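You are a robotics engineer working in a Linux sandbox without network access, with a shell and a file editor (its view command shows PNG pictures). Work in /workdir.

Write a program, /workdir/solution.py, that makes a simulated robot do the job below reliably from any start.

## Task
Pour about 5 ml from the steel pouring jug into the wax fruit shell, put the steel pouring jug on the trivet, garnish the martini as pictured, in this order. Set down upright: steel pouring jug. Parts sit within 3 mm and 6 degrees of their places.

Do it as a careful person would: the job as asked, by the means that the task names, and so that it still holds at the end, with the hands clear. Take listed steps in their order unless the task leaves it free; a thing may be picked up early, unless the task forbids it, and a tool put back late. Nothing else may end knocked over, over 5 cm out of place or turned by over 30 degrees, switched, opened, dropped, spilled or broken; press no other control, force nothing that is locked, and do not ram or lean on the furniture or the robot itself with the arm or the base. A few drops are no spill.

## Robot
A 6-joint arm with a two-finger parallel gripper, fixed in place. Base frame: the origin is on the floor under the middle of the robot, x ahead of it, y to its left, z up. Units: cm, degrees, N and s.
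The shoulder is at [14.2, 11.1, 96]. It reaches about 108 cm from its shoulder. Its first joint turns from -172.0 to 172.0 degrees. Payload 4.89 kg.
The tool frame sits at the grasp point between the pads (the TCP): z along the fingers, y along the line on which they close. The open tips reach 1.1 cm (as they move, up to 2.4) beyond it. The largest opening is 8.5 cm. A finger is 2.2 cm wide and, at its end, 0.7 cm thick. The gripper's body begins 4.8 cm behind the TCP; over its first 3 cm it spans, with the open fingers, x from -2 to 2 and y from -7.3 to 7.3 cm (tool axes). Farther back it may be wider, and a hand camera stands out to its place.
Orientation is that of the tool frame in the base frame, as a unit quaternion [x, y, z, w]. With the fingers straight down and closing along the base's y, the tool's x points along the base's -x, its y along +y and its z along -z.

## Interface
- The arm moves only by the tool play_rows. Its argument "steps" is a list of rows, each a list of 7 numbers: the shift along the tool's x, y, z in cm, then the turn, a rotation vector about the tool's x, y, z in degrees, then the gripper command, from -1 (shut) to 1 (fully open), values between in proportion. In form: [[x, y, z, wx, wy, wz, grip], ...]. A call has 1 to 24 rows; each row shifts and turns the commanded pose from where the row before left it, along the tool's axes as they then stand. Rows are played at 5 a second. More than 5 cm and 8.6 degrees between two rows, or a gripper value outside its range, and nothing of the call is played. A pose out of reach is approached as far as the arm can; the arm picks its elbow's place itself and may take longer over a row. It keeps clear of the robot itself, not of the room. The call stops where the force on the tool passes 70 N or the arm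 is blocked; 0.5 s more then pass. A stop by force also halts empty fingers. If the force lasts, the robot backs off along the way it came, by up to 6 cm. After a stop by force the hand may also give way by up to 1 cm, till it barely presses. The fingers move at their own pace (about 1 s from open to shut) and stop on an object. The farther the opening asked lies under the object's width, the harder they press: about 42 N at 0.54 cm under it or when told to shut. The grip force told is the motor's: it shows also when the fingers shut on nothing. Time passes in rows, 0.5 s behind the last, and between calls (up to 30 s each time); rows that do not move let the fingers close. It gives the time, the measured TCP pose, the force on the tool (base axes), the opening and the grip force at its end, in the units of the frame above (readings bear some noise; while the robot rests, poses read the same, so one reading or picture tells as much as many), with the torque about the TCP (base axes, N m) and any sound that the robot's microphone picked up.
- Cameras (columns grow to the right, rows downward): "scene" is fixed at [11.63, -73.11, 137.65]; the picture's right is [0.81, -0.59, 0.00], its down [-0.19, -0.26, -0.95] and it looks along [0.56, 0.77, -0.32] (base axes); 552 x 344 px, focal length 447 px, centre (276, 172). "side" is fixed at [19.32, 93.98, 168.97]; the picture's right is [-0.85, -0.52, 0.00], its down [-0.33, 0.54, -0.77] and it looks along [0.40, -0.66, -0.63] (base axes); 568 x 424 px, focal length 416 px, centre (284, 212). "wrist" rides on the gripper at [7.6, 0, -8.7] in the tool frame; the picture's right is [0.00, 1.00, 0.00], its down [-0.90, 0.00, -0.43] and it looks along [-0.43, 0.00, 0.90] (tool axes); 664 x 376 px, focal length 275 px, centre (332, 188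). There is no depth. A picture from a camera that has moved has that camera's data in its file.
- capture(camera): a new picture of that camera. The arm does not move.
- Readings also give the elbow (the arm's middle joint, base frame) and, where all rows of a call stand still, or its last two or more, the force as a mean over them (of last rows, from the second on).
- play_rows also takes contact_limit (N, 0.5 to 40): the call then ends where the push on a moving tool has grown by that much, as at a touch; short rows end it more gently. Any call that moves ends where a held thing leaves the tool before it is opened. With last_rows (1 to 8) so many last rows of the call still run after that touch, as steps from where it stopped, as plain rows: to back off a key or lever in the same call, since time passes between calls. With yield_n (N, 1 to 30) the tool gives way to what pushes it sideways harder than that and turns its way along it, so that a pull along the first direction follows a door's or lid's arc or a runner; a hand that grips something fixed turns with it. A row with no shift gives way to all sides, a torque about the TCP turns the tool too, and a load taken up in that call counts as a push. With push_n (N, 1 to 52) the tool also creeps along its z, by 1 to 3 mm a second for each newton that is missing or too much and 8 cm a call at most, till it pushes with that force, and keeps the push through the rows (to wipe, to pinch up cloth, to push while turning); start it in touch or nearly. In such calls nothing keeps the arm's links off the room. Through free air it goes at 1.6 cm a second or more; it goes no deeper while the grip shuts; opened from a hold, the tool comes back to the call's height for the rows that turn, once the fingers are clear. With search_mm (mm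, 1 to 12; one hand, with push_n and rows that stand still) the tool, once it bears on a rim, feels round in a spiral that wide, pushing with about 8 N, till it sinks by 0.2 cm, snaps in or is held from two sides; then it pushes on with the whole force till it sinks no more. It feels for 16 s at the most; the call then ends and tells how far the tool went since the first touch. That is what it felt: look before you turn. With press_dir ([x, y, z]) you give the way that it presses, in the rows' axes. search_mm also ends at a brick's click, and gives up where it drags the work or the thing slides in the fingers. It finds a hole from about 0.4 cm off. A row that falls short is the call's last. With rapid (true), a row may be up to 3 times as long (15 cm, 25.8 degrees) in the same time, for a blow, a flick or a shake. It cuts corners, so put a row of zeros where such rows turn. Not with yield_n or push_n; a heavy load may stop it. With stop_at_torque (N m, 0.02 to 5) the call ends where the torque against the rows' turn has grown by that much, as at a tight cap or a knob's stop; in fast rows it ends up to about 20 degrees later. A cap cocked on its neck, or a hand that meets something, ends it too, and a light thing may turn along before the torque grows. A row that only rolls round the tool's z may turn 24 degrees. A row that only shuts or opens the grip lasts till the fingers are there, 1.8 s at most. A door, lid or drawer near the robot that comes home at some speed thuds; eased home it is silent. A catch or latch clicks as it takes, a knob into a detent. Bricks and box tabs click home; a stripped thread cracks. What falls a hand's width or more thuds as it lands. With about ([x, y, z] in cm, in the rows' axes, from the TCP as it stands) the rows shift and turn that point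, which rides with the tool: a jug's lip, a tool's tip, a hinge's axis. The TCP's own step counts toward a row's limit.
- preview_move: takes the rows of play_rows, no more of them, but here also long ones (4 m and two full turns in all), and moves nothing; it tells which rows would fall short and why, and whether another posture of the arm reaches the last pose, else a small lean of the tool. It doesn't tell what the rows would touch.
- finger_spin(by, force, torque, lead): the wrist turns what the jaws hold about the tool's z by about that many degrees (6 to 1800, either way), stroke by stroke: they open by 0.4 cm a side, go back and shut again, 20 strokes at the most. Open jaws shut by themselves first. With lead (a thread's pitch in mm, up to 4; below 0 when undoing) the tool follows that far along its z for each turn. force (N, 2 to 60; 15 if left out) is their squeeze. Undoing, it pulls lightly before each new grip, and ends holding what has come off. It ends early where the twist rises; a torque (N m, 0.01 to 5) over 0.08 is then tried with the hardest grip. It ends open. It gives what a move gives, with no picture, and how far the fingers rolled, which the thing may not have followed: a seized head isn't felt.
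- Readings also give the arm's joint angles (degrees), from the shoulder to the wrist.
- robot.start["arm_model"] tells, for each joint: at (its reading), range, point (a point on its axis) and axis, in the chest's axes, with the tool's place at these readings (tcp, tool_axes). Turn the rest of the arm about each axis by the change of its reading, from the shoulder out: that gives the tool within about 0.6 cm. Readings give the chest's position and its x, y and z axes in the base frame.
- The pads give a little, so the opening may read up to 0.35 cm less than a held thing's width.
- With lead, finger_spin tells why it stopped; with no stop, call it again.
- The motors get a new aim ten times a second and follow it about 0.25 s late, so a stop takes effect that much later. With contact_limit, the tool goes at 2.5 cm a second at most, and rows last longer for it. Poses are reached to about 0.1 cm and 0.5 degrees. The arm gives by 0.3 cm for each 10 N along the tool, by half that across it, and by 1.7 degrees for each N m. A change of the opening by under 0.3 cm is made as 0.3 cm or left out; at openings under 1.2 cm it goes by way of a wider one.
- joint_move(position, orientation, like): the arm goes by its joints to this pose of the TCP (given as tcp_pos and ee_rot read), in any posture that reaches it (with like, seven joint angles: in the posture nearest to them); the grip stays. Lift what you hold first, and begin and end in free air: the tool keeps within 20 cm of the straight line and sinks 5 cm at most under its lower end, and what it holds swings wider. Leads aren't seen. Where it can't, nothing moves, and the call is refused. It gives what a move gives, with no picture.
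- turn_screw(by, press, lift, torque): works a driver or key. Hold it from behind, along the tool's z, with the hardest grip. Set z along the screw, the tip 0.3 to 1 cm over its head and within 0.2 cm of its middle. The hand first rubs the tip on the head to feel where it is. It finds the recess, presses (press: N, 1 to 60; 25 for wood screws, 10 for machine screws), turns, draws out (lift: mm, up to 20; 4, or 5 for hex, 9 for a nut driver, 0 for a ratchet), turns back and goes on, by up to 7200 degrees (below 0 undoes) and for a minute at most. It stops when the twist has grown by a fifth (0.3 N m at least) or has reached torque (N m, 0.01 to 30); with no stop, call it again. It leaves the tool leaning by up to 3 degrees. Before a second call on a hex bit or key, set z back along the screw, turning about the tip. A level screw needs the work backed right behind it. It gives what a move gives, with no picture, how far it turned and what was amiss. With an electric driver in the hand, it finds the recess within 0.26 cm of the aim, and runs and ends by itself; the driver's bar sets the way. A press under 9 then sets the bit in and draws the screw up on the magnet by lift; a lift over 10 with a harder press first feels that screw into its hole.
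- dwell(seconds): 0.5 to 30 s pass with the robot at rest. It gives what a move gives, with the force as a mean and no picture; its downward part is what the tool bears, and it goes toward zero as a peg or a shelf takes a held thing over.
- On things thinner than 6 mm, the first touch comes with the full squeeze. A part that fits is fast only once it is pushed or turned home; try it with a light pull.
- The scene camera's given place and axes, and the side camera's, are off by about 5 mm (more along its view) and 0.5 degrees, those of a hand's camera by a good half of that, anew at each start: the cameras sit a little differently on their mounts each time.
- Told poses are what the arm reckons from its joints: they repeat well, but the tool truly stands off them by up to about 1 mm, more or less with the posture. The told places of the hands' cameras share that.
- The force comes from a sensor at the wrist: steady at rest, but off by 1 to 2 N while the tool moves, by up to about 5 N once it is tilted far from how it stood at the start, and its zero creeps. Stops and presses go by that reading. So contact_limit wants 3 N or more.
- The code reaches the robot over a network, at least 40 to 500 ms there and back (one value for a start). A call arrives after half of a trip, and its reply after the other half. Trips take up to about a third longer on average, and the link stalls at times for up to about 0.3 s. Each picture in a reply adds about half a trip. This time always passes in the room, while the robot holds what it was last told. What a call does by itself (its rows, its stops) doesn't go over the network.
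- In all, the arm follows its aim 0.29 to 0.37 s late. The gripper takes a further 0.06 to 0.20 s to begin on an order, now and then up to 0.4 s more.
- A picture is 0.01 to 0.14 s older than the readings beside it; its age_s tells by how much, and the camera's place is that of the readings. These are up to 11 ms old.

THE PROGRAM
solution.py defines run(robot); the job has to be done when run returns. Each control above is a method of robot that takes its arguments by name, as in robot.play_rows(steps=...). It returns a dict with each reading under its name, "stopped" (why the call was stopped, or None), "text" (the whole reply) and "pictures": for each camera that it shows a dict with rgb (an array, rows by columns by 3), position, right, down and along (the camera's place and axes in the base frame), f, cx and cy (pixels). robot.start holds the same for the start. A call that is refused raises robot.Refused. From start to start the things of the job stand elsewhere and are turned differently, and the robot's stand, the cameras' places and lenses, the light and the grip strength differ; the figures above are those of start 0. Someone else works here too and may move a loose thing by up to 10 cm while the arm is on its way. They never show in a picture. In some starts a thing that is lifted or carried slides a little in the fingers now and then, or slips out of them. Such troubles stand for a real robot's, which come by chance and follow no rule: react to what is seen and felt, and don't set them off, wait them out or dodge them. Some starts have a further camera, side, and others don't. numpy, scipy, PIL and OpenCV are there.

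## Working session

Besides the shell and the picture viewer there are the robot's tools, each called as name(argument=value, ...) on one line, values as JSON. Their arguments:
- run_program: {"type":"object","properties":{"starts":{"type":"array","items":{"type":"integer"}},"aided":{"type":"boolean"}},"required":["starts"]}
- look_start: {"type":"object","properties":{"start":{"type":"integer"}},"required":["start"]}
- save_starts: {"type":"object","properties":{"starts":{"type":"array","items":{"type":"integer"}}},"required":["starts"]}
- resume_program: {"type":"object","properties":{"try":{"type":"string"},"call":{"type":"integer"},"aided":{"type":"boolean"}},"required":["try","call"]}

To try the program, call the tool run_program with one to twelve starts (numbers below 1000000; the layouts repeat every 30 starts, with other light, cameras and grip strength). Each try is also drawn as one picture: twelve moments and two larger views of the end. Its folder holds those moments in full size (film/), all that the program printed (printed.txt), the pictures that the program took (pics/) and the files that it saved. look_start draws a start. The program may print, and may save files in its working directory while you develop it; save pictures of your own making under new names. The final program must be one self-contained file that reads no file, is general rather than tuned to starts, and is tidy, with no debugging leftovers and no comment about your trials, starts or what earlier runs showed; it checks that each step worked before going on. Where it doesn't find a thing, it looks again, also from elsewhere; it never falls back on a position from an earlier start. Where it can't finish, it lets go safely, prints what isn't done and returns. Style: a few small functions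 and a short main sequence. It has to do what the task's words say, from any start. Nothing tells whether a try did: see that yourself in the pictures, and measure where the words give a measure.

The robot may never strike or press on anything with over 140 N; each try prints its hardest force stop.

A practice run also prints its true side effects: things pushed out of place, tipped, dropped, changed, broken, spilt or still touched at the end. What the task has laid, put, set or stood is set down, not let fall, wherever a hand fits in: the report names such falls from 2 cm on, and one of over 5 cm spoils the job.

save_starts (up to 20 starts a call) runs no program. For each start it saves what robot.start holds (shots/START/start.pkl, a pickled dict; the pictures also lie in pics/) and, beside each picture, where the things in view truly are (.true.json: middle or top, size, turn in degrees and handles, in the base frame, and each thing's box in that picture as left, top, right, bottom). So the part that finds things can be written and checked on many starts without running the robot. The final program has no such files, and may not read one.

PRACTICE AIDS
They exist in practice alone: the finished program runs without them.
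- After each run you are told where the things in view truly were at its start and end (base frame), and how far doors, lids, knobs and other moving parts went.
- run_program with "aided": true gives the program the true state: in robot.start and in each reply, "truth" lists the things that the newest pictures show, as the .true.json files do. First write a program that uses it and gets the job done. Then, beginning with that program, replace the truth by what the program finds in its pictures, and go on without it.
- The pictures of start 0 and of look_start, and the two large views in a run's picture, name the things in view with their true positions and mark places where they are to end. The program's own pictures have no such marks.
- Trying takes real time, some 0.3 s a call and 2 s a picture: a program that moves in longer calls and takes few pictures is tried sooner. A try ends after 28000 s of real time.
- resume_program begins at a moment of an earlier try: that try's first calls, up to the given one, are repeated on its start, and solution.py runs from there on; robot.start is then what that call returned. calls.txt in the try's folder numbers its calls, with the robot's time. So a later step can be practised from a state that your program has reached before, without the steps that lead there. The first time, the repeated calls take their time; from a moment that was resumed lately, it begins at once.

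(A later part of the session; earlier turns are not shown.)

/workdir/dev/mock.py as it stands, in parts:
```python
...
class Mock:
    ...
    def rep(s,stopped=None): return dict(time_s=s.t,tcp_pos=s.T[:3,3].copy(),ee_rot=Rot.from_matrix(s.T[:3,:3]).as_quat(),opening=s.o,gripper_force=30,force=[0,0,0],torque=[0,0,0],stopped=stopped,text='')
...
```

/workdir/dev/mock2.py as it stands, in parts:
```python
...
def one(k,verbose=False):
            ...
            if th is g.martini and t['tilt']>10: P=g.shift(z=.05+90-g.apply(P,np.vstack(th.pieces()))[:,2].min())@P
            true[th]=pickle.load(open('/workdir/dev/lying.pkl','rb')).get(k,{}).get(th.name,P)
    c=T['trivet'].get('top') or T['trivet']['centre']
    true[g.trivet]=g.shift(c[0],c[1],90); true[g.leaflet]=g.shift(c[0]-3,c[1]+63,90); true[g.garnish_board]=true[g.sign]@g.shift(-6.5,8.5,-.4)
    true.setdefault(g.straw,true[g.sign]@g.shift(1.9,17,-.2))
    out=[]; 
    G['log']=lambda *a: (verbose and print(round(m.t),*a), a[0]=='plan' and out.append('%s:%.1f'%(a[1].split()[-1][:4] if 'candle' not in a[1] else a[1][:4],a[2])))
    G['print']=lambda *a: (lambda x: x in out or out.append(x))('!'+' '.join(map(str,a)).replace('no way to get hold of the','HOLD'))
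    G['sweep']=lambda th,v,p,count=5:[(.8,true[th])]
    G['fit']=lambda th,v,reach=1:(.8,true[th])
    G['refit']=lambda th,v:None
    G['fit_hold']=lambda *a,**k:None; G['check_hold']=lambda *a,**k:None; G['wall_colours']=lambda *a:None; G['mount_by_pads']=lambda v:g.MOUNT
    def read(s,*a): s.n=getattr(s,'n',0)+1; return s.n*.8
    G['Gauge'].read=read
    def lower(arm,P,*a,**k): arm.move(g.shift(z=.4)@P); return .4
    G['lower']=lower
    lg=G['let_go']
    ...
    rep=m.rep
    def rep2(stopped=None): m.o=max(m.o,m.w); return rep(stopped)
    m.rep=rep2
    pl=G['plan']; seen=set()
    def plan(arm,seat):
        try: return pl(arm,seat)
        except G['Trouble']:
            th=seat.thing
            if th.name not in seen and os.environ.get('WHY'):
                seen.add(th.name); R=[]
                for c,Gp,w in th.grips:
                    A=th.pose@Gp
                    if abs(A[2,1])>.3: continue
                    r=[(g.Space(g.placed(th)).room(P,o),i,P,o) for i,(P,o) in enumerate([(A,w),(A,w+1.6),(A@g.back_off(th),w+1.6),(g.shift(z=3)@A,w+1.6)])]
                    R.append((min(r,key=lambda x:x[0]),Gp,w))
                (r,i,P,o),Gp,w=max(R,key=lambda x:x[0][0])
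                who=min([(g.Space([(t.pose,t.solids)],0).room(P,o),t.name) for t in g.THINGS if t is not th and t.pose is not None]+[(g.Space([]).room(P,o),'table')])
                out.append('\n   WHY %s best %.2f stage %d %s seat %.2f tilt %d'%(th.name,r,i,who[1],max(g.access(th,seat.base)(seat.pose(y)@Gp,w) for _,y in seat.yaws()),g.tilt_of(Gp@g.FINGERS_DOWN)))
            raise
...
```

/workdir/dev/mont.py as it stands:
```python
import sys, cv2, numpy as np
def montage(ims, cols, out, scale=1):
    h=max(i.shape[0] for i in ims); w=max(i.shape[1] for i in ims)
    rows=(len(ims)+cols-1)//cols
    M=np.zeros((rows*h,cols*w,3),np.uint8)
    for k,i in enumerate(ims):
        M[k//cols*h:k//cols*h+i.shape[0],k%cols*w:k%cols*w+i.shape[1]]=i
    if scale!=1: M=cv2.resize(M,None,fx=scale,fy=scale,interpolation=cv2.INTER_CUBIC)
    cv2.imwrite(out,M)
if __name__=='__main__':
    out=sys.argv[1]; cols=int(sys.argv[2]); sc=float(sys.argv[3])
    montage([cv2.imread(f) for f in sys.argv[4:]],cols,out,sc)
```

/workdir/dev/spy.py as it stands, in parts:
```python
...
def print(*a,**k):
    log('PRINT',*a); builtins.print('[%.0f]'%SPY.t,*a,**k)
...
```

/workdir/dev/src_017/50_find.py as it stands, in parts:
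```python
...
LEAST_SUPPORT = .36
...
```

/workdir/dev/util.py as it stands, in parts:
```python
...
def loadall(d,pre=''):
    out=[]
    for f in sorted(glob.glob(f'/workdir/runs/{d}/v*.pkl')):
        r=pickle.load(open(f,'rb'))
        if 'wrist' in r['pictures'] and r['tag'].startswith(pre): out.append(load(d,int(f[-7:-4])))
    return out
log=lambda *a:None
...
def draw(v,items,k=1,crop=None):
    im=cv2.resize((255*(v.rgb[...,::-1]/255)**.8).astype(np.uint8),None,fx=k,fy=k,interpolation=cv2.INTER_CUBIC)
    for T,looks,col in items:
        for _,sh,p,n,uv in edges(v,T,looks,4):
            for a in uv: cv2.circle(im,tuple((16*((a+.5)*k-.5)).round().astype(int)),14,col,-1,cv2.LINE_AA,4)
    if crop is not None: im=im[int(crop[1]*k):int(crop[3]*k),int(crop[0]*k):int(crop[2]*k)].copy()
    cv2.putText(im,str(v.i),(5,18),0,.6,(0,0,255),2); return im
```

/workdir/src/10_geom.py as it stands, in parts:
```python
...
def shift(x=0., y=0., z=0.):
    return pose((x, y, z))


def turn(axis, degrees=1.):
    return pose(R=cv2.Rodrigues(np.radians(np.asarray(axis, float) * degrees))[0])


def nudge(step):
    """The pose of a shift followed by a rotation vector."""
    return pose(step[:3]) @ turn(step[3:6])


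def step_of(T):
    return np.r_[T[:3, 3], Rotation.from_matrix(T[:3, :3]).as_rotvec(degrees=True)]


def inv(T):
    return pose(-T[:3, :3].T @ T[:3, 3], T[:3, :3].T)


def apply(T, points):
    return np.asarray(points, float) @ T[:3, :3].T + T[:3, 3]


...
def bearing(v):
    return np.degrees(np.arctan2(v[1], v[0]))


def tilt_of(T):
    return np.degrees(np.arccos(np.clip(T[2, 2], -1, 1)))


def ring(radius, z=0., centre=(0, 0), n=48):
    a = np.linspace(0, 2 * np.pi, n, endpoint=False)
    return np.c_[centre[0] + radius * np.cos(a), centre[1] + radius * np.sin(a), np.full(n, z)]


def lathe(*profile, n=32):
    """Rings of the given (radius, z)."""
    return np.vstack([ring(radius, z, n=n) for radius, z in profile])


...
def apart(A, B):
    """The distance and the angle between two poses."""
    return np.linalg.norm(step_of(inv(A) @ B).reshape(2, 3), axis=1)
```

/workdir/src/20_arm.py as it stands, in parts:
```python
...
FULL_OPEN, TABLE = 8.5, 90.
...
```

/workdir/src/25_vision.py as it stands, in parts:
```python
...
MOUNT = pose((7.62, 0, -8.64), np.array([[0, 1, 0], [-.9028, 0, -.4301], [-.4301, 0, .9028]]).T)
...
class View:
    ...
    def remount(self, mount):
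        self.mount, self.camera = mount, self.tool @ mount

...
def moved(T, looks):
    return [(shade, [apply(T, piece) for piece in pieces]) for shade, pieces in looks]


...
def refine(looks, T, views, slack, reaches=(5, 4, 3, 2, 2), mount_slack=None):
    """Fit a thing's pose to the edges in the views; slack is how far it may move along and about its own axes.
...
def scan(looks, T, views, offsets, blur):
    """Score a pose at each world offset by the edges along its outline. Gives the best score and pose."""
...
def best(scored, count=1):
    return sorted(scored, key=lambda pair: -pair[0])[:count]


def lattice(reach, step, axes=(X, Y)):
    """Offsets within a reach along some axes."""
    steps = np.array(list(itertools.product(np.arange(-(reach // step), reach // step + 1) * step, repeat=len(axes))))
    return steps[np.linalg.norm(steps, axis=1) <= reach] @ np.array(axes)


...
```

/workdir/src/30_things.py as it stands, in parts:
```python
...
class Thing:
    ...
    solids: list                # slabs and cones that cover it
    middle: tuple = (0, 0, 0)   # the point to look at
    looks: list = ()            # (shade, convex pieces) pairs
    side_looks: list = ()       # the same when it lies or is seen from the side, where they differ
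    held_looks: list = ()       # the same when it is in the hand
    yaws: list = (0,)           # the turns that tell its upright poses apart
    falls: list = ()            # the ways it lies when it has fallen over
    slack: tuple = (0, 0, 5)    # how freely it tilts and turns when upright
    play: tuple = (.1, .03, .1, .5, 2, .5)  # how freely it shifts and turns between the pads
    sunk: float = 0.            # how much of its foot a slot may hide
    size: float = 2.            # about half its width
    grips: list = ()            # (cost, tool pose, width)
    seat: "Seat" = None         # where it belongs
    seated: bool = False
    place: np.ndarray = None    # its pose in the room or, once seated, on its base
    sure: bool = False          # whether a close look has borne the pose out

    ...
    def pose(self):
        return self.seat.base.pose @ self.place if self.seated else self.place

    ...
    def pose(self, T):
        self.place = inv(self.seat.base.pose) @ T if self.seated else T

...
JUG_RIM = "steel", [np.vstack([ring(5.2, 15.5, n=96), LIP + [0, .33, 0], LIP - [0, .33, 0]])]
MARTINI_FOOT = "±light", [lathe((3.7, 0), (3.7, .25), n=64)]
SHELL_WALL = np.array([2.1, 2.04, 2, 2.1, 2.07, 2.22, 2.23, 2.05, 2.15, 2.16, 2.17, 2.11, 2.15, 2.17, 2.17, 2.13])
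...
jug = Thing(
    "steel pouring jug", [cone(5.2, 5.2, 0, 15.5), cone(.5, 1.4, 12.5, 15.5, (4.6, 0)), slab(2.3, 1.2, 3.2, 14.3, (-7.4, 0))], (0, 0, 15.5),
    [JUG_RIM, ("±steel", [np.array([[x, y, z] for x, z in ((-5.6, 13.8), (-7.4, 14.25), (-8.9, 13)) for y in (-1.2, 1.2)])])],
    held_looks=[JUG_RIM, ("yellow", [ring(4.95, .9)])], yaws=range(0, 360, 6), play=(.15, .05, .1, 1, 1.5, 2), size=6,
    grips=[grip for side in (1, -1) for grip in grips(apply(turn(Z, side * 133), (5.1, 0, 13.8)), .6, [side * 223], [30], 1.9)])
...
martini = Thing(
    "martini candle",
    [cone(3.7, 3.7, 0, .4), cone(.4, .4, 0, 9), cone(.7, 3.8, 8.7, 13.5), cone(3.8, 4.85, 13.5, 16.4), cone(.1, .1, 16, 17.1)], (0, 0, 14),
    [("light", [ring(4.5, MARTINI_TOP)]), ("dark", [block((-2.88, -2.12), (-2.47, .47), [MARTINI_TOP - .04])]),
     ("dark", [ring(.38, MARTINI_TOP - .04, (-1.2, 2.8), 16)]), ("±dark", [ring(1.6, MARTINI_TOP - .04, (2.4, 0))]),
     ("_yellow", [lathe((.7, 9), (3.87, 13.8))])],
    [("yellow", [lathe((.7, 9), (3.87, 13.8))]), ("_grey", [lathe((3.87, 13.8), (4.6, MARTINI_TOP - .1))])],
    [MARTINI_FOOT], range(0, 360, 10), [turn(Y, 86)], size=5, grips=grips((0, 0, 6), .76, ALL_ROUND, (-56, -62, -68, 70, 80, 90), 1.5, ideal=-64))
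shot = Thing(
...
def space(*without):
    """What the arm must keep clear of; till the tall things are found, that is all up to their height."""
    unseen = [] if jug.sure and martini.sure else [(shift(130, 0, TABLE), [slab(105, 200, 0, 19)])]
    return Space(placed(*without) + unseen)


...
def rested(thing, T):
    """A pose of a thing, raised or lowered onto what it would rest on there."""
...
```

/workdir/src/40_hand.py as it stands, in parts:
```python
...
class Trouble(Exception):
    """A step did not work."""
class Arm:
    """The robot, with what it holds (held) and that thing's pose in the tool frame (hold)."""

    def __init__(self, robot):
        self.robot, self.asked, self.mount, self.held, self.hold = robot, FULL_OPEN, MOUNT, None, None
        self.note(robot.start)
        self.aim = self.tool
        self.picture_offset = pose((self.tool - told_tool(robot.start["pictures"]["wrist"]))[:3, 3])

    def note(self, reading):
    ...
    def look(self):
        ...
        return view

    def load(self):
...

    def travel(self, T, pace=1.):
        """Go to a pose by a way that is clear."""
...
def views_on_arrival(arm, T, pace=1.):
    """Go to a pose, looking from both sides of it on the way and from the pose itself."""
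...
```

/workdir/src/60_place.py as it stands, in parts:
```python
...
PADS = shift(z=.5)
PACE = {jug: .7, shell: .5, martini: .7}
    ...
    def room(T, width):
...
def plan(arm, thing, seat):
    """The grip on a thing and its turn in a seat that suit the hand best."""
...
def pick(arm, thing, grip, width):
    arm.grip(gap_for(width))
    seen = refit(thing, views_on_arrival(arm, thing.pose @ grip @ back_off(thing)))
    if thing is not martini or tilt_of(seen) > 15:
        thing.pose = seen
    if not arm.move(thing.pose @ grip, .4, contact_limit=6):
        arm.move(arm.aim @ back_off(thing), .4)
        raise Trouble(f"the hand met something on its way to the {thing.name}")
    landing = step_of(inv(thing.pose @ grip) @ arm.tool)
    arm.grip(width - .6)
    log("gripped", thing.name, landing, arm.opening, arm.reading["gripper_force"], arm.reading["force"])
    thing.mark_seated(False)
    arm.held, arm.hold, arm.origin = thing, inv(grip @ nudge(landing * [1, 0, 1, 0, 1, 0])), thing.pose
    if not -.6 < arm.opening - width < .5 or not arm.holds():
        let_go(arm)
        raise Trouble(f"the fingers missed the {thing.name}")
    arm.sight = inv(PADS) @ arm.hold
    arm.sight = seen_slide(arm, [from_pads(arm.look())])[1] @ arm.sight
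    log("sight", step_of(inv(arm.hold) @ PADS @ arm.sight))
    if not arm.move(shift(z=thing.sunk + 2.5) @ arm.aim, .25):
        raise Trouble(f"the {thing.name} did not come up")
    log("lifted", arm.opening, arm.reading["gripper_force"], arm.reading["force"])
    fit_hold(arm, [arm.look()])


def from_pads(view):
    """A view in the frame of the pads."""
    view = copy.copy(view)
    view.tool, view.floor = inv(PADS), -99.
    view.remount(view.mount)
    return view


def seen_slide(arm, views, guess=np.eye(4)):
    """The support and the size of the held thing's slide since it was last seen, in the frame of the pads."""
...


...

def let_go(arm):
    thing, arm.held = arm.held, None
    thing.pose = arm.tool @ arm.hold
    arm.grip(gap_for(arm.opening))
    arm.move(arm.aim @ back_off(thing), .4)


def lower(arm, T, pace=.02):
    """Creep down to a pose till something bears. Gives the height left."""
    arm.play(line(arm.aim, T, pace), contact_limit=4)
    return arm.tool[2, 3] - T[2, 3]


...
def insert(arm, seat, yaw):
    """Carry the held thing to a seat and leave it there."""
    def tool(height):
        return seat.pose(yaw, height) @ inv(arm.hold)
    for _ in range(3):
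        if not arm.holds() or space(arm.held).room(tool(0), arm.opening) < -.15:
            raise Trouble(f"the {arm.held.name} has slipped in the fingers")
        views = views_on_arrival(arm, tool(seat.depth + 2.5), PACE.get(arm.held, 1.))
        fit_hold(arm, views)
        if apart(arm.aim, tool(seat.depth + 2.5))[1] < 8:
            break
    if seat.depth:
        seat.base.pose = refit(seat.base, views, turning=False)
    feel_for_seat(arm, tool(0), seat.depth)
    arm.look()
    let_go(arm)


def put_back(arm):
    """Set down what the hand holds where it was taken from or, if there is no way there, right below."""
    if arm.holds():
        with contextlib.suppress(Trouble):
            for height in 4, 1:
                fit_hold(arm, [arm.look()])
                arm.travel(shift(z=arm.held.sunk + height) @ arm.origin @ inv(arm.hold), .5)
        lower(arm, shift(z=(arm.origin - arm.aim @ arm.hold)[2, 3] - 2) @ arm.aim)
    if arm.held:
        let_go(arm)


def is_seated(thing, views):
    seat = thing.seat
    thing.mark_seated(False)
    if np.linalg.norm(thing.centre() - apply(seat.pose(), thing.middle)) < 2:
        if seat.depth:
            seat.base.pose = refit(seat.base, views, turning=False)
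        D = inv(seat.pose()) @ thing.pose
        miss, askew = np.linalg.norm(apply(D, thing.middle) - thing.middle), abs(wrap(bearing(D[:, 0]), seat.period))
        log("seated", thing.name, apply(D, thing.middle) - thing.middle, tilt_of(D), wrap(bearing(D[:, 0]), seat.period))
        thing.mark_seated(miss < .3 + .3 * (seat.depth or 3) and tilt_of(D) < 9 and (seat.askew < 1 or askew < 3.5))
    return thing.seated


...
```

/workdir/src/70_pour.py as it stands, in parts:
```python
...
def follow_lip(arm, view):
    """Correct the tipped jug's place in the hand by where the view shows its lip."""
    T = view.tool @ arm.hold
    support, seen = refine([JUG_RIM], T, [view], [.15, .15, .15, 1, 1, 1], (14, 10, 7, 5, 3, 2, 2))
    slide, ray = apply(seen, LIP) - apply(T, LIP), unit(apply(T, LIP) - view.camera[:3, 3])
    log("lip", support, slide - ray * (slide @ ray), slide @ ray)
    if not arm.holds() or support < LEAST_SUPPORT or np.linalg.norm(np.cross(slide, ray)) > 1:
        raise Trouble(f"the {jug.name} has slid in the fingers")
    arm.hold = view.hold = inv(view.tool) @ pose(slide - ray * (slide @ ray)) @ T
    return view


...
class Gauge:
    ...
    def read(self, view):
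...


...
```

View /workdir/dev/m.png

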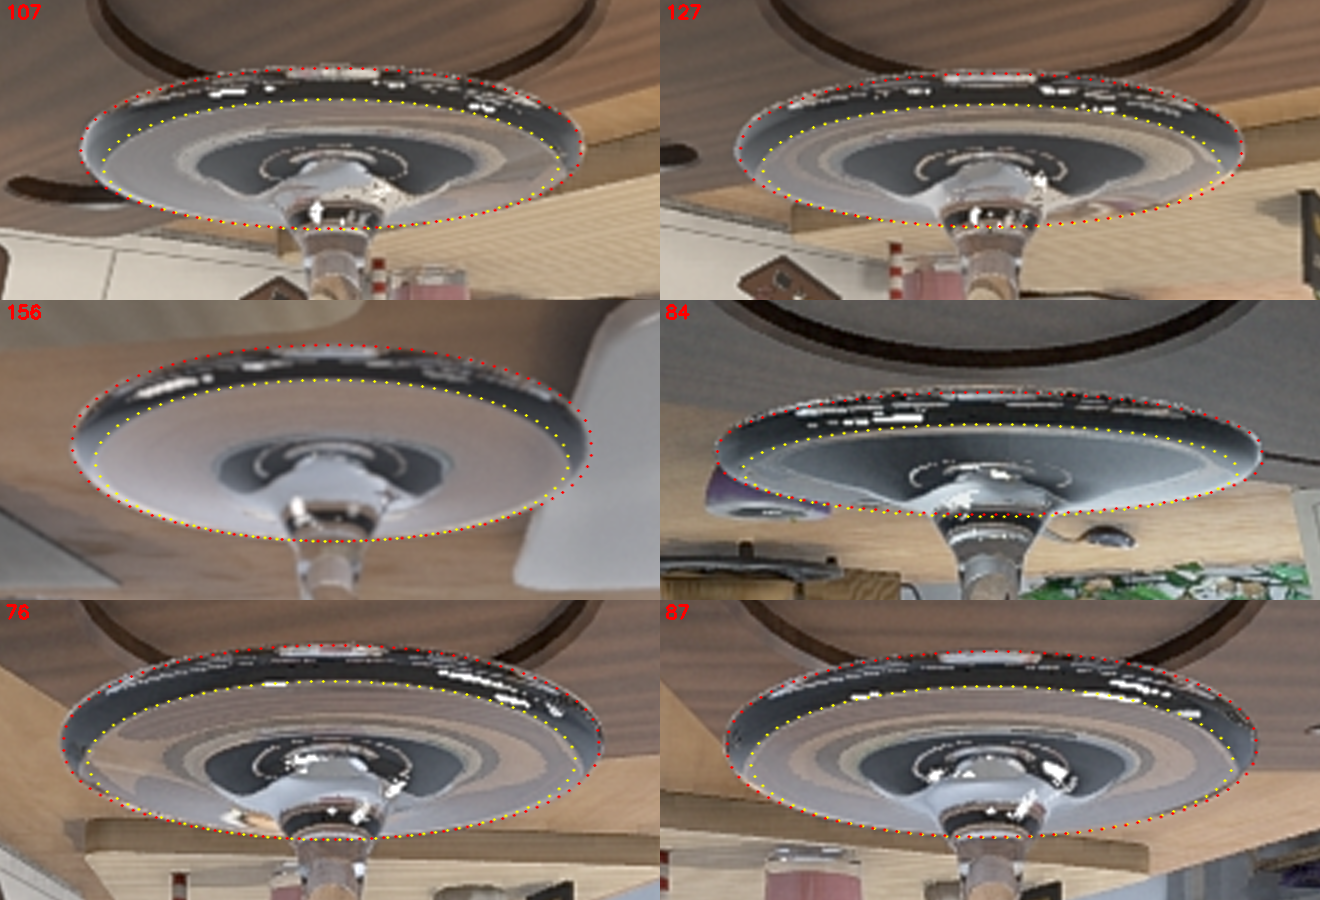

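```bash
cd /workdir && python - <<'E'
s=open('src/60_place.py').read()
a=s.index('def from_pads'); b=s.index('def let_go')
s=s[:a]+'''def seen_hold(arm, views, slack, angles=()):
    """The support and the pose in the hand of the held thing: near where it was last seen, or slid along its axis and turned by some angle."""
    pivot, near = PADS @ turn(Y, bearing(arm.hold[[2, 0], 2])), [copy.copy(view) for view in views]
    for view in near:
        view.tool, view.floor = inv(pivot), -99.
        view.remount(view.mount)
    looks = moved(inv(pivot) @ arm.sight, arm.held.held_looks or arm.held.looks)
    guesses = best([scan(looks, T, near, lattice(1.5, .06, [T[:3, 2]]), 1.5) for T in (turn(Y, angle) for angle in angles)], 3)
    stay, *slid = (refine(looks, T, near, slack, (5, 4, 3, 2, 2)) for T in [np.eye(4), *(T for _, T in guesses)])
    support, T = best([(stay[0] + .1, stay[1]), *slid])[0]
    log("hold", arm.held.name, stay[0], step_of(stay[1]), *([best(slid)[0][0], step_of(T)] if T is not stay[1] else []))
    return support, pivot @ T @ inv(pivot) @ arm.sight


def fit_hold(arm, views):
    """Correct the held thing's pose in the hand, if it has slid down or, being heavy, turned between the pads."""
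    swings = bool(arm.held.held_looks)
    support, sight = seen_hold(arm, views, arm.held.play, np.arange(-45, 46, 1.5) if swings else [0])
    way, angle = apart(arm.sight, sight)
    if support > LEAST_SUPPORT and (way > .2 or angle > 3):
        log("TAKEN", way, angle)
        arm.sight, arm.hold = sight, sight @ inv(arm.sight) @ arm.hold
        for view in views:
            view.hold = arm.hold


'''+s[b:]
s=s.replace('''    arm.sight = inv(PADS) @ arm.hold
    arm.sight = seen_slide(arm, [from_pads(arm.look())])[1] @ arm.sight
    log("sight", step_of(inv(arm.hold) @ PADS @ arm.sight))
''','''    arm.sight = arm.hold
    arm.sight = seen_hold(arm, [arm.look()], (.1, .03, .1, .5, 1, .5))[1]
''')
open('src/60_place.py','w').write(s)
s=open('src/30_things.py').read()
s=s.replace('''MARTINI_FOOT = "±light", [lathe((3.7, 0), (3.7, .25), n=64)]''','''MARTINI_FOOT = [("light", [ring(3.41, .22, n=64)]), ("±light", [lathe((3.7, 0), (3.7, .16), n=64)])]''')
s=s.replace("    [MARTINI_FOOT], range(0, 360, 10), [turn(Y, 86)], size=5, grips","    MARTINI_FOOT, range(0, 360, 10), [turn(Y, 86)], play=(.01, .01, .2, .1, 2, 0), size=5,\n    grips")
s=s.replace("play: tuple = (.1, .03, .1, .5, 2, .5)  #","play: tuple = (0, 0, .2, 0, 0, 0)  #")
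open('src/30_things.py','w').write(s)
s=open('src/40_hand.py').read()
s=s.replace('''    """The robot, with what it holds (held) and that thing's pose in the tool frame (hold)."""''','''    """The robot, with what it holds (held) and that thing's pose in the tool frame, as it is (hold) and as it looks (sight)."""''')
s=s.replace("self.robot, self.asked, self.mount, self.held, self.hold = robot, FULL_OPEN, MOUNT, None, None","self.robot, self.asked, self.mount = robot, FULL_OPEN, MOUNT\n        self.held = self.hold = self.sight = self.origin = None")
open('src/40_hand.py','w').write(s)
s=open('src/70_pour.py').read()
s=s.replace('''    arm.hold = view.hold = inv(view.tool) @ pose(slide - ray * (slide @ ray)) @ T
''','''    slide = inv(view.tool) @ pose(slide - ray * (slide @ ray)) @ view.tool
    arm.sight, arm.hold = slide @ arm.sight, slide @ arm.hold
    view.hold = arm.hold
''')
open('src/70_pour.py','w').write(s)
E
cat > dev/c9.py <<'E'
exec(open('dev/util.py').read())
np.set_printoptions(precision=2,suppress=True)
C=pickle.load(open('dev/cal.pkl','rb'))
class A: pass
for d in sys.argv[1:]:
    print(d)
    J=[v.i for v in loadall(d) if v.r['held']==jug.name]
    for pk,lf,hv in [(0,J[0],J[-1:])]+C[d]['sets']:
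            V=[load(d,i) for i in [lf]+hv]
            for v in V: v.remount(C[d]['mount'])
            a=A(); a.held=V[-1].held; a.hold=V[0].hold; th=a.held
            if th is None: continue
            out=[]; log=lambda *x: out.append(x)
            a.sight=a.hold; a.sight=seen_hold(a,V[:1],(.1,.03,.1,.5,1,.5))[1]
            h0=a.hold; t0=time.time(); fit_hold(a,V[1:]); dt=time.time()-t0
            def true(v,h):
                t={x['name']:x for x in v.r.get('truth',[])}.get(th.name)
                return (apply(inv(v.tool@h),t['centre'])-[-2.15*(th is jug),0,t['size'][2]/2]).round(1) if t else np.full(3,np.nan)
            x=out[1]
            if len(out)>2 or th in (jug,martini) or abs(true(V[-1],h0)).max()>.25: print(hv[-1],th.name.split()[-2][:5],'ref',out[0][3],'| %.2f'%x[2],x[3],*(['SLID %.2f'%x[4],x[5]] if len(x)>5 else []),out[2:] and 'TAKEN','err',true(V[0],h0),true(V[-1],h0),'->',true(V[-1],a.hold),'%.1f'%dt)
E
(OMP_NUM_THREADS=1 python dev/c9.py 017_start0 017_start5 > /tmp/a & OMP_NUM_THREADS=1 python dev/c9.py 017_start12 017_start4 > /tmp/b; wait); cat /tmp/a /tmp/b | sed 's/  */ /g;s/\[ /[/g;s/\b0\././g'
```

```text
017_start0
55 pouri ref [.1 -.08 .1 -.7 .42 -.24] | .68 [.01 -.09 .09 .26 2.77 -.55] TAKEN err [-.2 .3 .1] [-. .4 .1] -> [-.2 .1 .1] .3
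67 marti ref [-.14 -. -.02 -.04 -.54 -.02] | .72 [. .01 -.02 .03 -.06 -. ] [] err [.1 .1 -.1] [.1 .1 -.2] -> [.1 .1 -.2] .5
76 marti ref [.01 . -.03 -.06 -.44 .01] | .75 [. .01 -.02 .06 -.02 -. ] [] err [-. -.1 -.1] [. -.1 -.2] -> [. -.1 -.2] .5
87 marti ref [.12 .01 .02 .14 -.68 .01] | .70 [. . -. -.11 .03 . ] [] err [.1 -.2 -.1] [-. -.2 -.2] -> [-. -.2 -.2] .5
166 name ref [-.05 -. -.02 -.11 .12 .06] | .24 [. . .05 . -. -. ] [] err [-.1 -. .5] [-.1 -. .4] -> [-.1 -. .4] .0
177 name ref [-.01 .04 -.01 .4 .11 -.4 ] | .24 [. -. . -. -. .] [] err [.6 . .2] [.6 -. .2] -> [.6 -. .2] .0
017_start5
141 pouri ref [-. .02 -.12 .35 .64 -.7 ] | .33 [-.22 .13 -.19 -.56 .39 .69] SLID .53 [-.11 .09 -.34 .35 9.15 -2.04] TAKEN err [.1 -.3 . ] [.9 -1. -.7] -> [. -.1 -.1] .2
158 marti ref [.05 -.01 .01 -.05 1.54 -.01] | .20 [-. . .03 . -.94 . ] SLID .64 [.04 -.01 -.67 .02 -2.56 . ] TAKEN err [. .2 -.2] [.1 .2 -.7] -> [.1 .3 -. ] .2
172 marti ref [-.05 -. -.05 .01 -.91 -.01] | .26 [-. . -.12 . -3.59 -. ] TAKEN err [-.1 . -.2] [1.5 -1.5 -.9] -> [1.6 -1.5 -1. ] .2
186 marti ref [-.08 -.02 -.14 .18 .09 -.02] | .32 [-. -. -.03 -. .52 . ] SLID .61 [-.01 . -.11 -.1 6.1 .01] TAKEN err [-. . -.3] [.1 -.2 -.4] -> [. . -.3] .4
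249 name ref [.07 -.01 .07 .02 -.23 .09] | .66 [. -. -. -. -. .] [] err [-.1 -. .6] [-.1 -.1 .7] -> [-.1 -.1 .7] .0
257 name ref [-. -.01 -. .1 -.01 .09] | .60 [. -. -.02 -. -. . ] [] err [-.1 -. .6] [-.1 -. .6] -> [-.1 -. .6] .0
266 name ref [.04 -.01 .03 .09 -.13 .11] | .67 [. . .11 . -. -. ] [] err [-.1 -. .6] [-.1 -. .6] -> [-.1 -. .6] .0
275 name ref [-.02 -.02 -.03 -.32 .06 .17] | .67 [. . .14 . -. -. ] [] err [-. -.1 .6] [.1 -.1 .6] -> [.1 -.1 .6] .0
284 name ref [.03 -.01 .03 .11 -.11 .11] | .55 [. -. -. . -. .] [] err [-.1 . .6] [-.1 -. .6] -> [-.1 -. .6] .0
017_start12
86 pouri ref [-.09 -.06 -.12 -.35 -.84 .34] | .41 [.04 -. -.13 .65 3.25 .33] SLID .63 [.12 -.15 .07 .57 6.74 .68] TAKEN err [-.1 .2 . ] [.5 .5 -.1] -> [. -. -.1] .2
107 marti ref [.06 -.01 -.04 .18 2.11 -.02] | .64 [. . -.15 .01 -2.37 . ] TAKEN err [.1 .3 -.3] [.1 .2 -.3] -> [.2 .3 -.2] .4
117 marti ref [.04 .01 -.09 .13 -.4 .04] | .64 [. .01 -.01 -.03 -.05 -. ] [] err [-. .2 -.1] [-. .2 -.1] -> [-. .2 -.1] .4
127 marti ref [.06 .01 .07 -.28 -.59 .03] | .59 [. -. -.01 .04 .58 . ] [] err [. .2 -. ] [. .3 -.1] -> [. .3 -.1] .4
208 name ref [-. .02 .01 . .04 -.25] | .69 [. -. -.03 . -. . ] [] err [-. .1 .4] [. .1 .3] -> [. .1 .3] .0
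288 wax ref [-.02 -. -. .04 .31 .01] | .43 [-. -. -.03 . . . ] [] err [-.1 .1 .2] [-.1 .2 .3] -> [-.1 .2 .3] .0
017_start4
56 pouri ref [-.13 -.02 -.05 -.68 -.58 .35] | .83 [.19 -.21 .05 .58 2.32 1.38] TAKEN err [-.2 .2 -.1] [. .4 -.1] -> [. .2 -.2] .2
75 marti ref [-. -. -.25 -.15 -3.05 -.01] | .41 [. -. -.05 -.04 -.53 -. ] [] err [-.3 .5 -.5] [-.4 .5 -.5] -> [-.4 .5 -.5] .6
84 marti ref [-.01 -.03 -.1 -.14 .46 -.07] | .71 [-. -. -.01 -.03 -.02 . ] [] err [.1 -.2 -.4] [-. -.2 -.2] -> [-. -.2 -.2] .6
100 glass ref [-.04 -.04 .03 -.28 .86 .01] | .55 [-. -. .01 . . -. ] [] err [-. -. -.3] [-.1 -.1 -.3] -> [-.1 -.1 -.3] .1
109 glass ref [-.08 -.04 -.02 -.21 1.24 .01] | .62 [-. -. .01 . . . ] [] err [-. -. -.4] [-.1 -.1 -.4] -> [-.1 -.1 -.4] .1
157 name ref [-.01 -.01 .01 -. -.03 .29] | .40 [-. -. -.02 . . . ] [] err [-.1 -.1 .8] [-.1 -. .7] -> [-.1 -. .7] .0
167 name ref [-.02 .02 -. .37 .06 -.12] | .31 [-. . .02 . -. . ] [] err [-. -. .7] [. -.1 .7] -> [. -.1 .7] .0
175 name ref [-.12 -.04 .02 -.21 .03 .48] | .40 [-. -. .08 . . . ] [] err [.1 -.1 .4] [.1 -.1 .4] -> [.1 -.1 .4] .0
183 name ref [-.12 -.04 .02 .01 .03 .44] | .42 [-. -. .07 -. . . ] [] err [.2 -. .4] [.2 -.1 .4] -> [.2 -.1 .4] .0
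190 name ref [-.08 -.03 .02 .03 .06 .38] | .36 [. -. .03 -. -. . ] SLID .54 [-. . 1.48 -. -. -. ] TAKEN err [-.2 -.1 .1] [-.1 -.1 . ] -> [-.1 -.1 -1.4] .0
196 name ref [-.12 . .02 .49 .02 -.01] | .33 [-. -. .04 -. . . ] SLID .55 [-. -. .41 -. . . ] TAKEN err [.1 -. .2] [.1 -. .2] -> [.1 -. -.2] .0
204 name ref [-.12 -.04 .02 -.02 .04 .43] | .42 [-. -. .07 -. . . ] [] err [.2 -.1 .4] [.2 -.1 .4] -> [.2 -.1 .4] .0
220 name ref [-.03 . -. .14 .11 .02] | .25 [-. . -.01 . . -. ] SLID .35 [. -. -1.45 . -. -. ] TAKEN err [.2 -.1 .1] [.3 -.1 .1] -> [.3 -.1 1.6] .0
```

```bash
cd /workdir && python - <<'E'
s=open('src/60_place.py').read()
a=s.index('def seen_hold'); b=s.index('def let_go')
s=s[:a]+'''def fit_hold(arm, views):
    """Correct a heavy thing's pose in the hand: it may have slid along the pads or turned between them."""
    looks, near = moved(inv(PADS) @ arm.hold, arm.held.held_looks), [copy.copy(view) for view in views]
    if looks and arm.holds():
        for view in near:
            view.tool = inv(PADS)
            view.remount(view.mount)
            view.floor = -99.
        guesses = best([scan(looks, turn(Y, angle), near, lattice(1.2, .1, (X, Z)), 1.5) for angle in range(-44, 45, 2)], 4)
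        stay, *slid = (refine(looks, T, near, arm.held.play) for T in [np.eye(4), *(T for _, T in guesses)])
        support, T = best([(stay[0] + .04, stay[1]), *slid])[0]
        log("hold", arm.held.name, stay[0], step_of(stay[1]), *([best(slid)[0][0], step_of(T)] if T is not stay[1] else []))
        arm.hold = PADS @ T @ inv(PADS) @ arm.hold if support > LEAST_SUPPORT else arm.hold
        for view in views:
            view.hold = arm.hold


'''+s[b:]
s=s.replace('''    arm.sight = arm.hold
    arm.sight = seen_hold(arm, [arm.look()], (.1, .03, .1, .5, 1, .5))[1]
''','')
s=s.replace('''    fit_hold(arm, [arm.look()])


def fit_hold''','''    fit_hold(arm, [arm.look()])


def fit_hold''')
open('src/60_place.py','w').write(s)
s=open('src/30_things.py').read()
s=s.replace("play=(.01, .01, .2, .1, 2, 0)","play=(.03, .02, .03, .2, 1, .2)")
s=s.replace("play: tuple = (0, 0, .2, 0, 0, 0)  # how freely it shifts and turns between the pads","play: tuple = ()            # how freely it then shifts and turns between the pads")
open('src/30_things.py','w').write(s)
s=open('src/40_hand.py').read()
s=s.replace('''that thing's pose in the tool frame, as it is (hold) and as it looks (sight)."""''','''that thing's pose in the tool frame (hold) and where it was taken from (origin)."""''').replace("(held) and that","(held), that")
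s=s.replace("self.hold = self.sight = ","self.hold = ")
open('src/40_hand.py','w').write(s)
s=open('src/70_pour.py').read()
s=s.replace('''    slide = inv(view.tool) @ pose(slide - ray * (slide @ ray)) @ view.tool
    arm.sight, arm.hold = slide @ arm.sight, slide @ arm.hold
    view.hold = arm.hold
''','''    arm.hold = view.hold = inv(view.tool) @ pose(slide - ray * (slide @ ray)) @ T
''')
open('src/70_pour.py','w').write(s)
E
cat > dev/c9.py <<'E'
exec(open('dev/util.py').read())
np.set_printoptions(precision=2,suppress=True)
C=pickle.load(open('dev/cal.pkl','rb'))
class A:
    holds=lambda s:True
for d in sys.argv[1:]:
    print(d)
    J=[v.i for v in loadall(d) if v.r['held']==jug.name]
    for pk,lf,hv in [(0,J[0],J[-1:])]+C[d]['sets']:
        V=[load(d,i) for i in [lf]+hv]
        for v in V: v.remount(C[d]['mount'])
        a=A(); a.held=V[-1].held; a.hold=V[0].hold; th=a.held
        if th not in (jug,martini): continue
        for W in V[:1],V[1:]:
            out=[]; log=lambda *x: out.append(x)
            h0=a.hold; t0=time.time(); fit_hold(a,W); dt=time.time()-t0
            def true(v,h):
                t={x['name']:x for x in v.r.get('truth',[])}.get(th.name)
                return ((apply(inv(v.tool@h),t['centre'])-[-2.15*(th is jug),0,t['size'][2]/2]).round(1),round(tilt_of(v.tool@h)),t['tilt']) if t else ()
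            x=out[0]
            print(W[-1].i,th.name.split()[-2][:5],'| %.2f'%x[2],x[3],*(['SLID %.2f'%x[4],x[5]] if len(x)>5 else []),'err',*true(W[-1],h0),'->',*true(W[-1],a.hold),'%.1f'%dt)
E
(OMP_NUM_THREADS=1 python dev/c9.py 017_start0 017_start5 > /tmp/a & OMP_NUM_THREADS=1 python dev/c9.py 017_start12 017_start4 > /tmp/b; wait); cat /tmp/a /tmp/b | sed 's/  */ /g;s/\[ /[/g;s/\b0\././g'
```

```text
017_start0
32 pouri | .77 [.16 -.26 -.11 -1.35 .68 2.73] err [-.2 .3 .1] 0 1 -> [.1 . -. ] 1 1 .6
55 pouri | .72 [-.09 -.01 -.1 .59 2.52 -1.34] err [.2 .1 -. ] 0 2 -> [. -. -.] 2 2 .6
64 marti | .78 [.07 -.01 -.03 .02 -.62 -.03] err [.1 .1 -.1] 0 0 -> [.1 .1 -. ] 0 0 .3
67 marti | .72 [.02 .01 -.03 . . -. ] err [.1 . -.1] 1 0 -> [. -. -.1] 1 0 .9
73 marti | .82 [.02 -. .01 .02 -.42 -.04] err [-. -.1 -.1] 0 0 -> [-. -.1 -.1] 0 0 .3
76 marti | .74 [.02 .01 .02 -.03 .01 .05] err [. -.1 -.2] 0 0 -> [-. -.1 -.2] 0 0 1.0
84 marti | .71 [-.06 .02 .02 -.08 -.62 .12] err [.1 -.2 -.1] 0 0 -> [. -.2 -.1] 1 0 .4
87 marti | .70 [-. .02 .03 .09 .02 -.18] err [-. -.2 -.2] 1 0 -> [-.1 -.1 -.2] 1 0 .9
017_start5
106 pouri | .49 [-.1 .02 .04 -1.13 .85 .95] err [.1 -.3 . ] 0 0 -> [. -.2 .2] 1 0 .5
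141 pouri | .28 [.13 .16 .13 .92 -.31 -.16] SLID .54 [.07 .14 .43 -.33 8.75 .37] err [.9 -.9 -.5] 1 9 -> [-. .1 . ] 10 9 .5
156 marti | .55 [-.03 -.01 . .03 1.62 -.03] SLID .75 [.12 -.01 .13 .03 -.72 -.04] err [. .2 -.2] 0 0 -> [. .2 -.1] 1 0 .3
158 marti | .28 [.09 -.02 -. .09 -1.69 -.12] SLID .65 [.41 -. .14 -.08 -.05 .15] err [.1 .2 -.5] 1 0 -> [.1 .3 -.1] 1 0 .6
170 marti | .27 [.06 . . -.02 -.9 .04] SLID .60 [.2 -.02 -.4 .1 6.66 -.2 ] err [-.1 . -.2] 83 88 -> [. -.1 -.2] 88 88 .3
172 marti | .34 [.11 .01 .02 .04 .53 -.1 ] SLID .52 [-.4 . -1.12 .04 -9.12 -.08] err [1.7 -1.6 -.6] 7 37 -> [2.4 -2.4 -1.9] 2 37 .7
183 marti | .63 [.16 -.01 . -.03 .16 .07] err [-. . -.3] 86 87 -> [. -. -.2] 86 87 .3
186 marti | .31 [.03 .01 .01 -.06 .27 .11] SLID .59 [.12 .01 -.05 .03 6.08 -.06] err [.2 -.2 -.3] 0 7 -> [.1 -.1 -.2] 6 7 1.1
017_start12
65 pouri | .71 [. -.2 .03 .45 -.41 -.55] err [-.1 .2 . ] 0 0 -> [. . .] 0 0 .5
86 pouri | .45 [-.16 -.04 .05 -.09 2.35 -1.35] SLID .74 [. -.05 -.04 .22 5.92 -1.21] err [.6 .3 -.1] 1 6 -> [.1 -.1 -. ] 6 6 .5
104 marti | .41 [.01 -. .01 -.05 2.2 .09] SLID .65 [.11 . .31 .01 -.09 -.02] err [.1 .3 -.3] 0 0 -> [-. .1 -.1] 0 0 .4
107 marti | .65 [-. .01 .01 -.06 -.37 .09] err [-. .1 -. ] 0 0 -> [-. .1 -. ] 1 0 1.2
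114 marti | .69 [.06 .01 .02 -.04 -.28 .05] err [-. .2 -.1] 0 0 -> [-. .2 -.1] 0 0 .3
117 marti | .64 [. .01 .04 . -.08 -.02] err [-. .2 -.1] 0 0 -> [-. .2 -. ] 0 0 .9
124 marti | .61 [-.08 -. -. .07 -.47 -.13] err [. .2 -. ] 0 0 -> [-. .2 -.1] 0 0 .3
127 marti | .58 [. . .03 -.08 .38 .14] err [. .3 -.1] 0 0 -> [-. .2 -.1] 0 0 .9
017_start4
38 pouri | .40 [-.02 -.06 .05 1.21 -.66 -1.07] SLID .63 [.12 -.18 .36 -1.04 -1.02 .39] err [-.2 .2 -.1] 0 1 -> [-.2 . .1] 1 1 .5
56 pouri | .82 [-.13 -.07 -.36 1.56 2.74 -1.34] err [. .2 .1] 1 2 -> [. . -.1] 2 2 .5
72 marti | .38 [.08 . . .03 -1.09 -.07] SLID .73 [.62 -.03 -.39 .14 -5.81 -.19] err [-.3 .5 -.5] 90 87 -> [.2 -.2 -.2] 87 87 .3
75 marti | .62 [.01 -.03 .03 -.05 -.38 .06] err [-. -.2 -.2] 6 5 -> [. -.2 -.1] 6 5 1.0
81 marti | .74 [.1 -.02 .01 .06 .53 -.1 ] err [.1 -.2 -.4] 87 87 -> [.2 -.2 -.3] 87 87 .3
84 marti | .72 [.01 -.01 -.01 .03 -.06 -.07] err [. -.1 -.1] 0 1 -> [. -.2 -.1] 0 1 1.2
```

```bash
cd /workdir && cat > dev/c10.py <<'E'
exec(open('dev/util.py').read())
C=pickle.load(open('dev/cal.pkl','rb'))
d='017_start5'; ims=[]
V=[load(d,i) for i in (170,171,172)]
for v in V: v.remount(C[d]['mount'])
h=V[0].hold
near=[copy.copy(v) for v in V[1:]]
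for v in near: v.tool=inv(PADS); v.remount(v.mount); v.floor=-99
L=moved(inv(PADS)@h,martini.held_looks)
G=best([scan(L,turn(Y,a),near,lattice(2.5,.1,(X,Z)),1.5) for a in range(-60,61,2)],6)
for s,T in G: print(s,step_of(T),*(lambda r:(r[0],step_of(r[1])))(refine(L,T,near,martini.play)))
for v in V: ims.append(draw(v,[(v.tool@h,martini.held_looks,(0,255,255)),(v.tool@PADS@G[0][1]@inv(PADS)@h,martini.held_looks,(0,0,255))],1.3,(130,0,530,376)))
montage(ims,3,'dev/m.png',1); print(step_of(h))
E
python dev/c10.py
```

```text
0.6605803087472283 [-1.8  0.   0.5  0.  18.   0. ] 0.2560678455258618 [-1.838  0.007  0.492 -0.06  16.81   0.165]
0.6594470259072124 [-0.1  0.  -2.   0.  -2.   0. ] 0.5907101561177432 [-0.084  0.009 -1.988  0.136 -0.918 -0.255]
0.6438896261902682 [-2.2  0.   1.1  0.  16.   0. ] 0.219037715447405 [-2.181  0.008  1.11  -0.066 15.346  0.171]
0.6346060343365848 [-0.1  0.  -2.2  0.   0.   0. ] 0.5290280249907521 [-0.061  0.018 -2.198  0.112 -0.149 -0.224]
0.6019819508428159 [-0.2  0.   1.4  0.  34.   0. ] 0.4934823103793272 [-0.086 -0.011  1.41   0.044 35.539 -0.204]
0.5951951808206541 [ 0.   0.  -1.8  0.  -4.   0. ] 0.514421457001068 [-0.019  0.005 -1.813  0.136 -2.531 -0.246]
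[   5.278    0.       3.649  -45.881 -110.766   27.649]
```

View /workdir/dev/m.png

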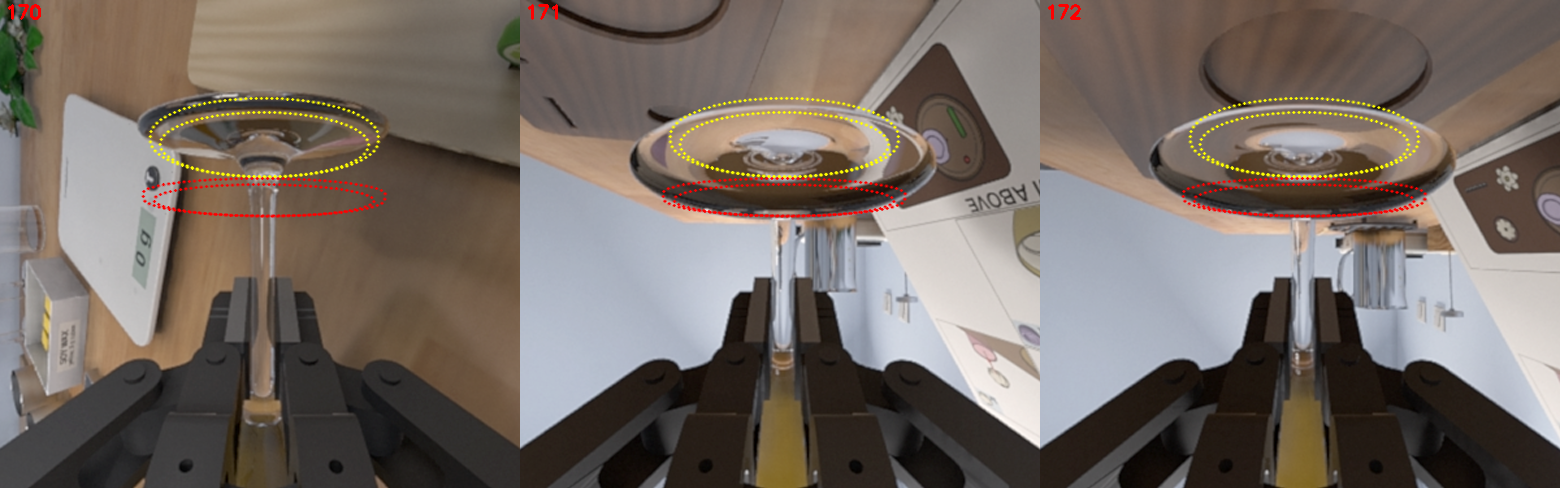

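```bash
cd /workdir && python - <<'E'
s=open('src/60_place.py').read()
a=s.index('def fit_hold'); b=s.index('def let_go')
s=s[:a]+'''def fit_hold(arm, views):
    """See that the hand still holds its thing, and correct the pose of a heavy one: it may have slid or turned between the pads."""
    looks, near = moved(inv(PADS) @ arm.hold, arm.held.held_looks), [copy.copy(view) for view in views]
    support, T = 1., np.eye(4)
    if looks:
        for view in near:
            view.tool, view.floor = inv(PADS), -99.
            view.remount(view.mount)
        guesses = best([scan(looks, turn(Y, angle), near, lattice(.9, .1, (X, Z)), 1.5) for angle in range(-24, 25, 2)], 4)
        stay, *slid = (refine(looks, T, near, arm.held.play) for T in [T, *(T for _, T in guesses)])
        support, T = best([(stay[0] + .04, stay[1]), *slid])[0]
        log("hold", arm.held.name, stay[0], step_of(stay[1]), *([best(slid)[0][0], step_of(T)] if T is not stay[1] else []))
    if support < LEAST_SUPPORT * 1.3 or not arm.holds():
        raise Trouble(f"the {arm.held.name} has slipped in the fingers")
    arm.hold = PADS @ T @ inv(PADS) @ arm.hold
    for view in views:
        view.hold = arm.hold


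'''+s[b:]
a=s.index('def put_back'); b=s.index('def is_seated')
s=s[:a]+'''def put_back(arm):
    """Set down what the hand holds where it was taken from or, if there is no way there, right below."""
    if arm.holds():
        lay = tilt_of(arm.held.pose) > 15
        with contextlib.suppress(Trouble):
            fit_hold(arm, [arm.look()])
        target = arm.taken if lay else arm.held.pose @ inv(arm.hold)
        with contextlib.suppress(Trouble):
            arm.travel(shift(z=arm.held.sunk + 2.5 + lay * arm.held.size) @ target, .5)
        lower(arm, shift(z=(target - arm.aim)[2, 3] - 1) @ arm.aim, force=10 if lay else 4)
        arm.hold = inv(target) @ arm.held.pose
    if arm.held:
        let_go(arm)


'''+s[b:]
s=s.replace('''def lower(arm, T, pace=.02):''','''def lower(arm, T, pace=.02, force=4):''').replace("contact_limit=4)","contact_limit=force)")
s=s.replace("arm.held, arm.hold, arm.origin = thing, inv(grip @ nudge(landing * [1, 0, 1, 0, 1, 0])), thing.pose","arm.held, arm.hold, arm.taken = thing, inv(grip @ nudge(landing * [1, 0, 1, 0, 1, 0])), arm.aim")
s=s.replace('''        if not arm.holds() or space(arm.held).room(tool(0), arm.opening) < -.15:
            raise Trouble(f"the {arm.held.name} has slipped in the fingers")
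        views = views_on_arrival(arm, tool(seat.depth + 2.5), PACE.get(arm.held, 1.))
        fit_hold(arm, views)
''','''        views = views_on_arrival(arm, tool(seat.depth + 2.5), PACE.get(arm.held, 1.))
        fit_hold(arm, views)
        if space(arm.held).room(tool(0), arm.opening) < -.15:
            raise Trouble(f"the {arm.held.name} has turned too far in the fingers")
''')
s=s.replace('''    thing, arm.held = arm.held, None
    thing.pose = arm.tool @ arm.hold
''','''    thing, held, arm.held = arm.held, arm.holds(), None
    thing.pose = arm.tool @ arm.hold if held else rested(thing, pose(arm.tool[:3, 3]))
''')
open('src/60_place.py','w').write(s)
s=open('src/40_hand.py').read()
s=s.replace("where it was taken from (origin)","the tool pose that took it (taken)").replace("self.origin","self.taken")
open('src/40_hand.py','w').write(s)

s=open('dev/mock2.py').read()
a=s.index("    G['sweep']="); b=s.index("    def read(s")
s=s[:a]+'''    G['sweep']=lambda th,*a,**k:[(.8,true[th])]
    G['fit']=lambda th,*a,**k:(.8,true[th])
    G['refit']=lambda th,*a,**k:th.pose
    G['refine']=lambda L,T,*a,**k:(.8,T)
    G['fit_hold']=lambda *a,**k:None; G['follow_lip']=lambda a,v:v; G['wall_colours']=lambda *a:None; G['mount_by_pads']=lambda v:g.MOUNT
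'''+s[b:]
s=s.replace('''    def plan(arm,seat):
        try: return pl(arm,seat)
        except G['Trouble']:
            th=seat.thing
''','''    def plan(arm,th,seat):
        try: return pl(arm,th,seat)
        except G['Trouble']:
''')
s=s.replace("def rep2(stopped=None): m.o=max(m.o,m.w); return rep(stopped)","def rep2(stopped=None): m.o=max(m.o,m.w); return rep(stopped)")
open('dev/mock2.py','w').write(s)
E
grep -n "origin" src/*.py; time WHY=1 OMP_NUM_THREADS=1 python dev/mock2.py 0 4 2>&1 | cut -c1-700
```

```text
start 0 t 449 pics 159 cpu 16 mart:1.2 shot:0.2 swir:1.0 blos:1.5 sign:1.5 stra:0.3 slic:0.5 shel:0.6 !Done.
start 4 t 519 pics 179 cpu 17 shot:1.6 mart:9.5 mart:0.5 shot:0.3 swir:0.2 blos:4.9 sign:1.6 stra:0.4 slic:0.9 shel:0.5 !Done.
real	0m18.475s
user	0m34.133s
sys	0m0.239s
```

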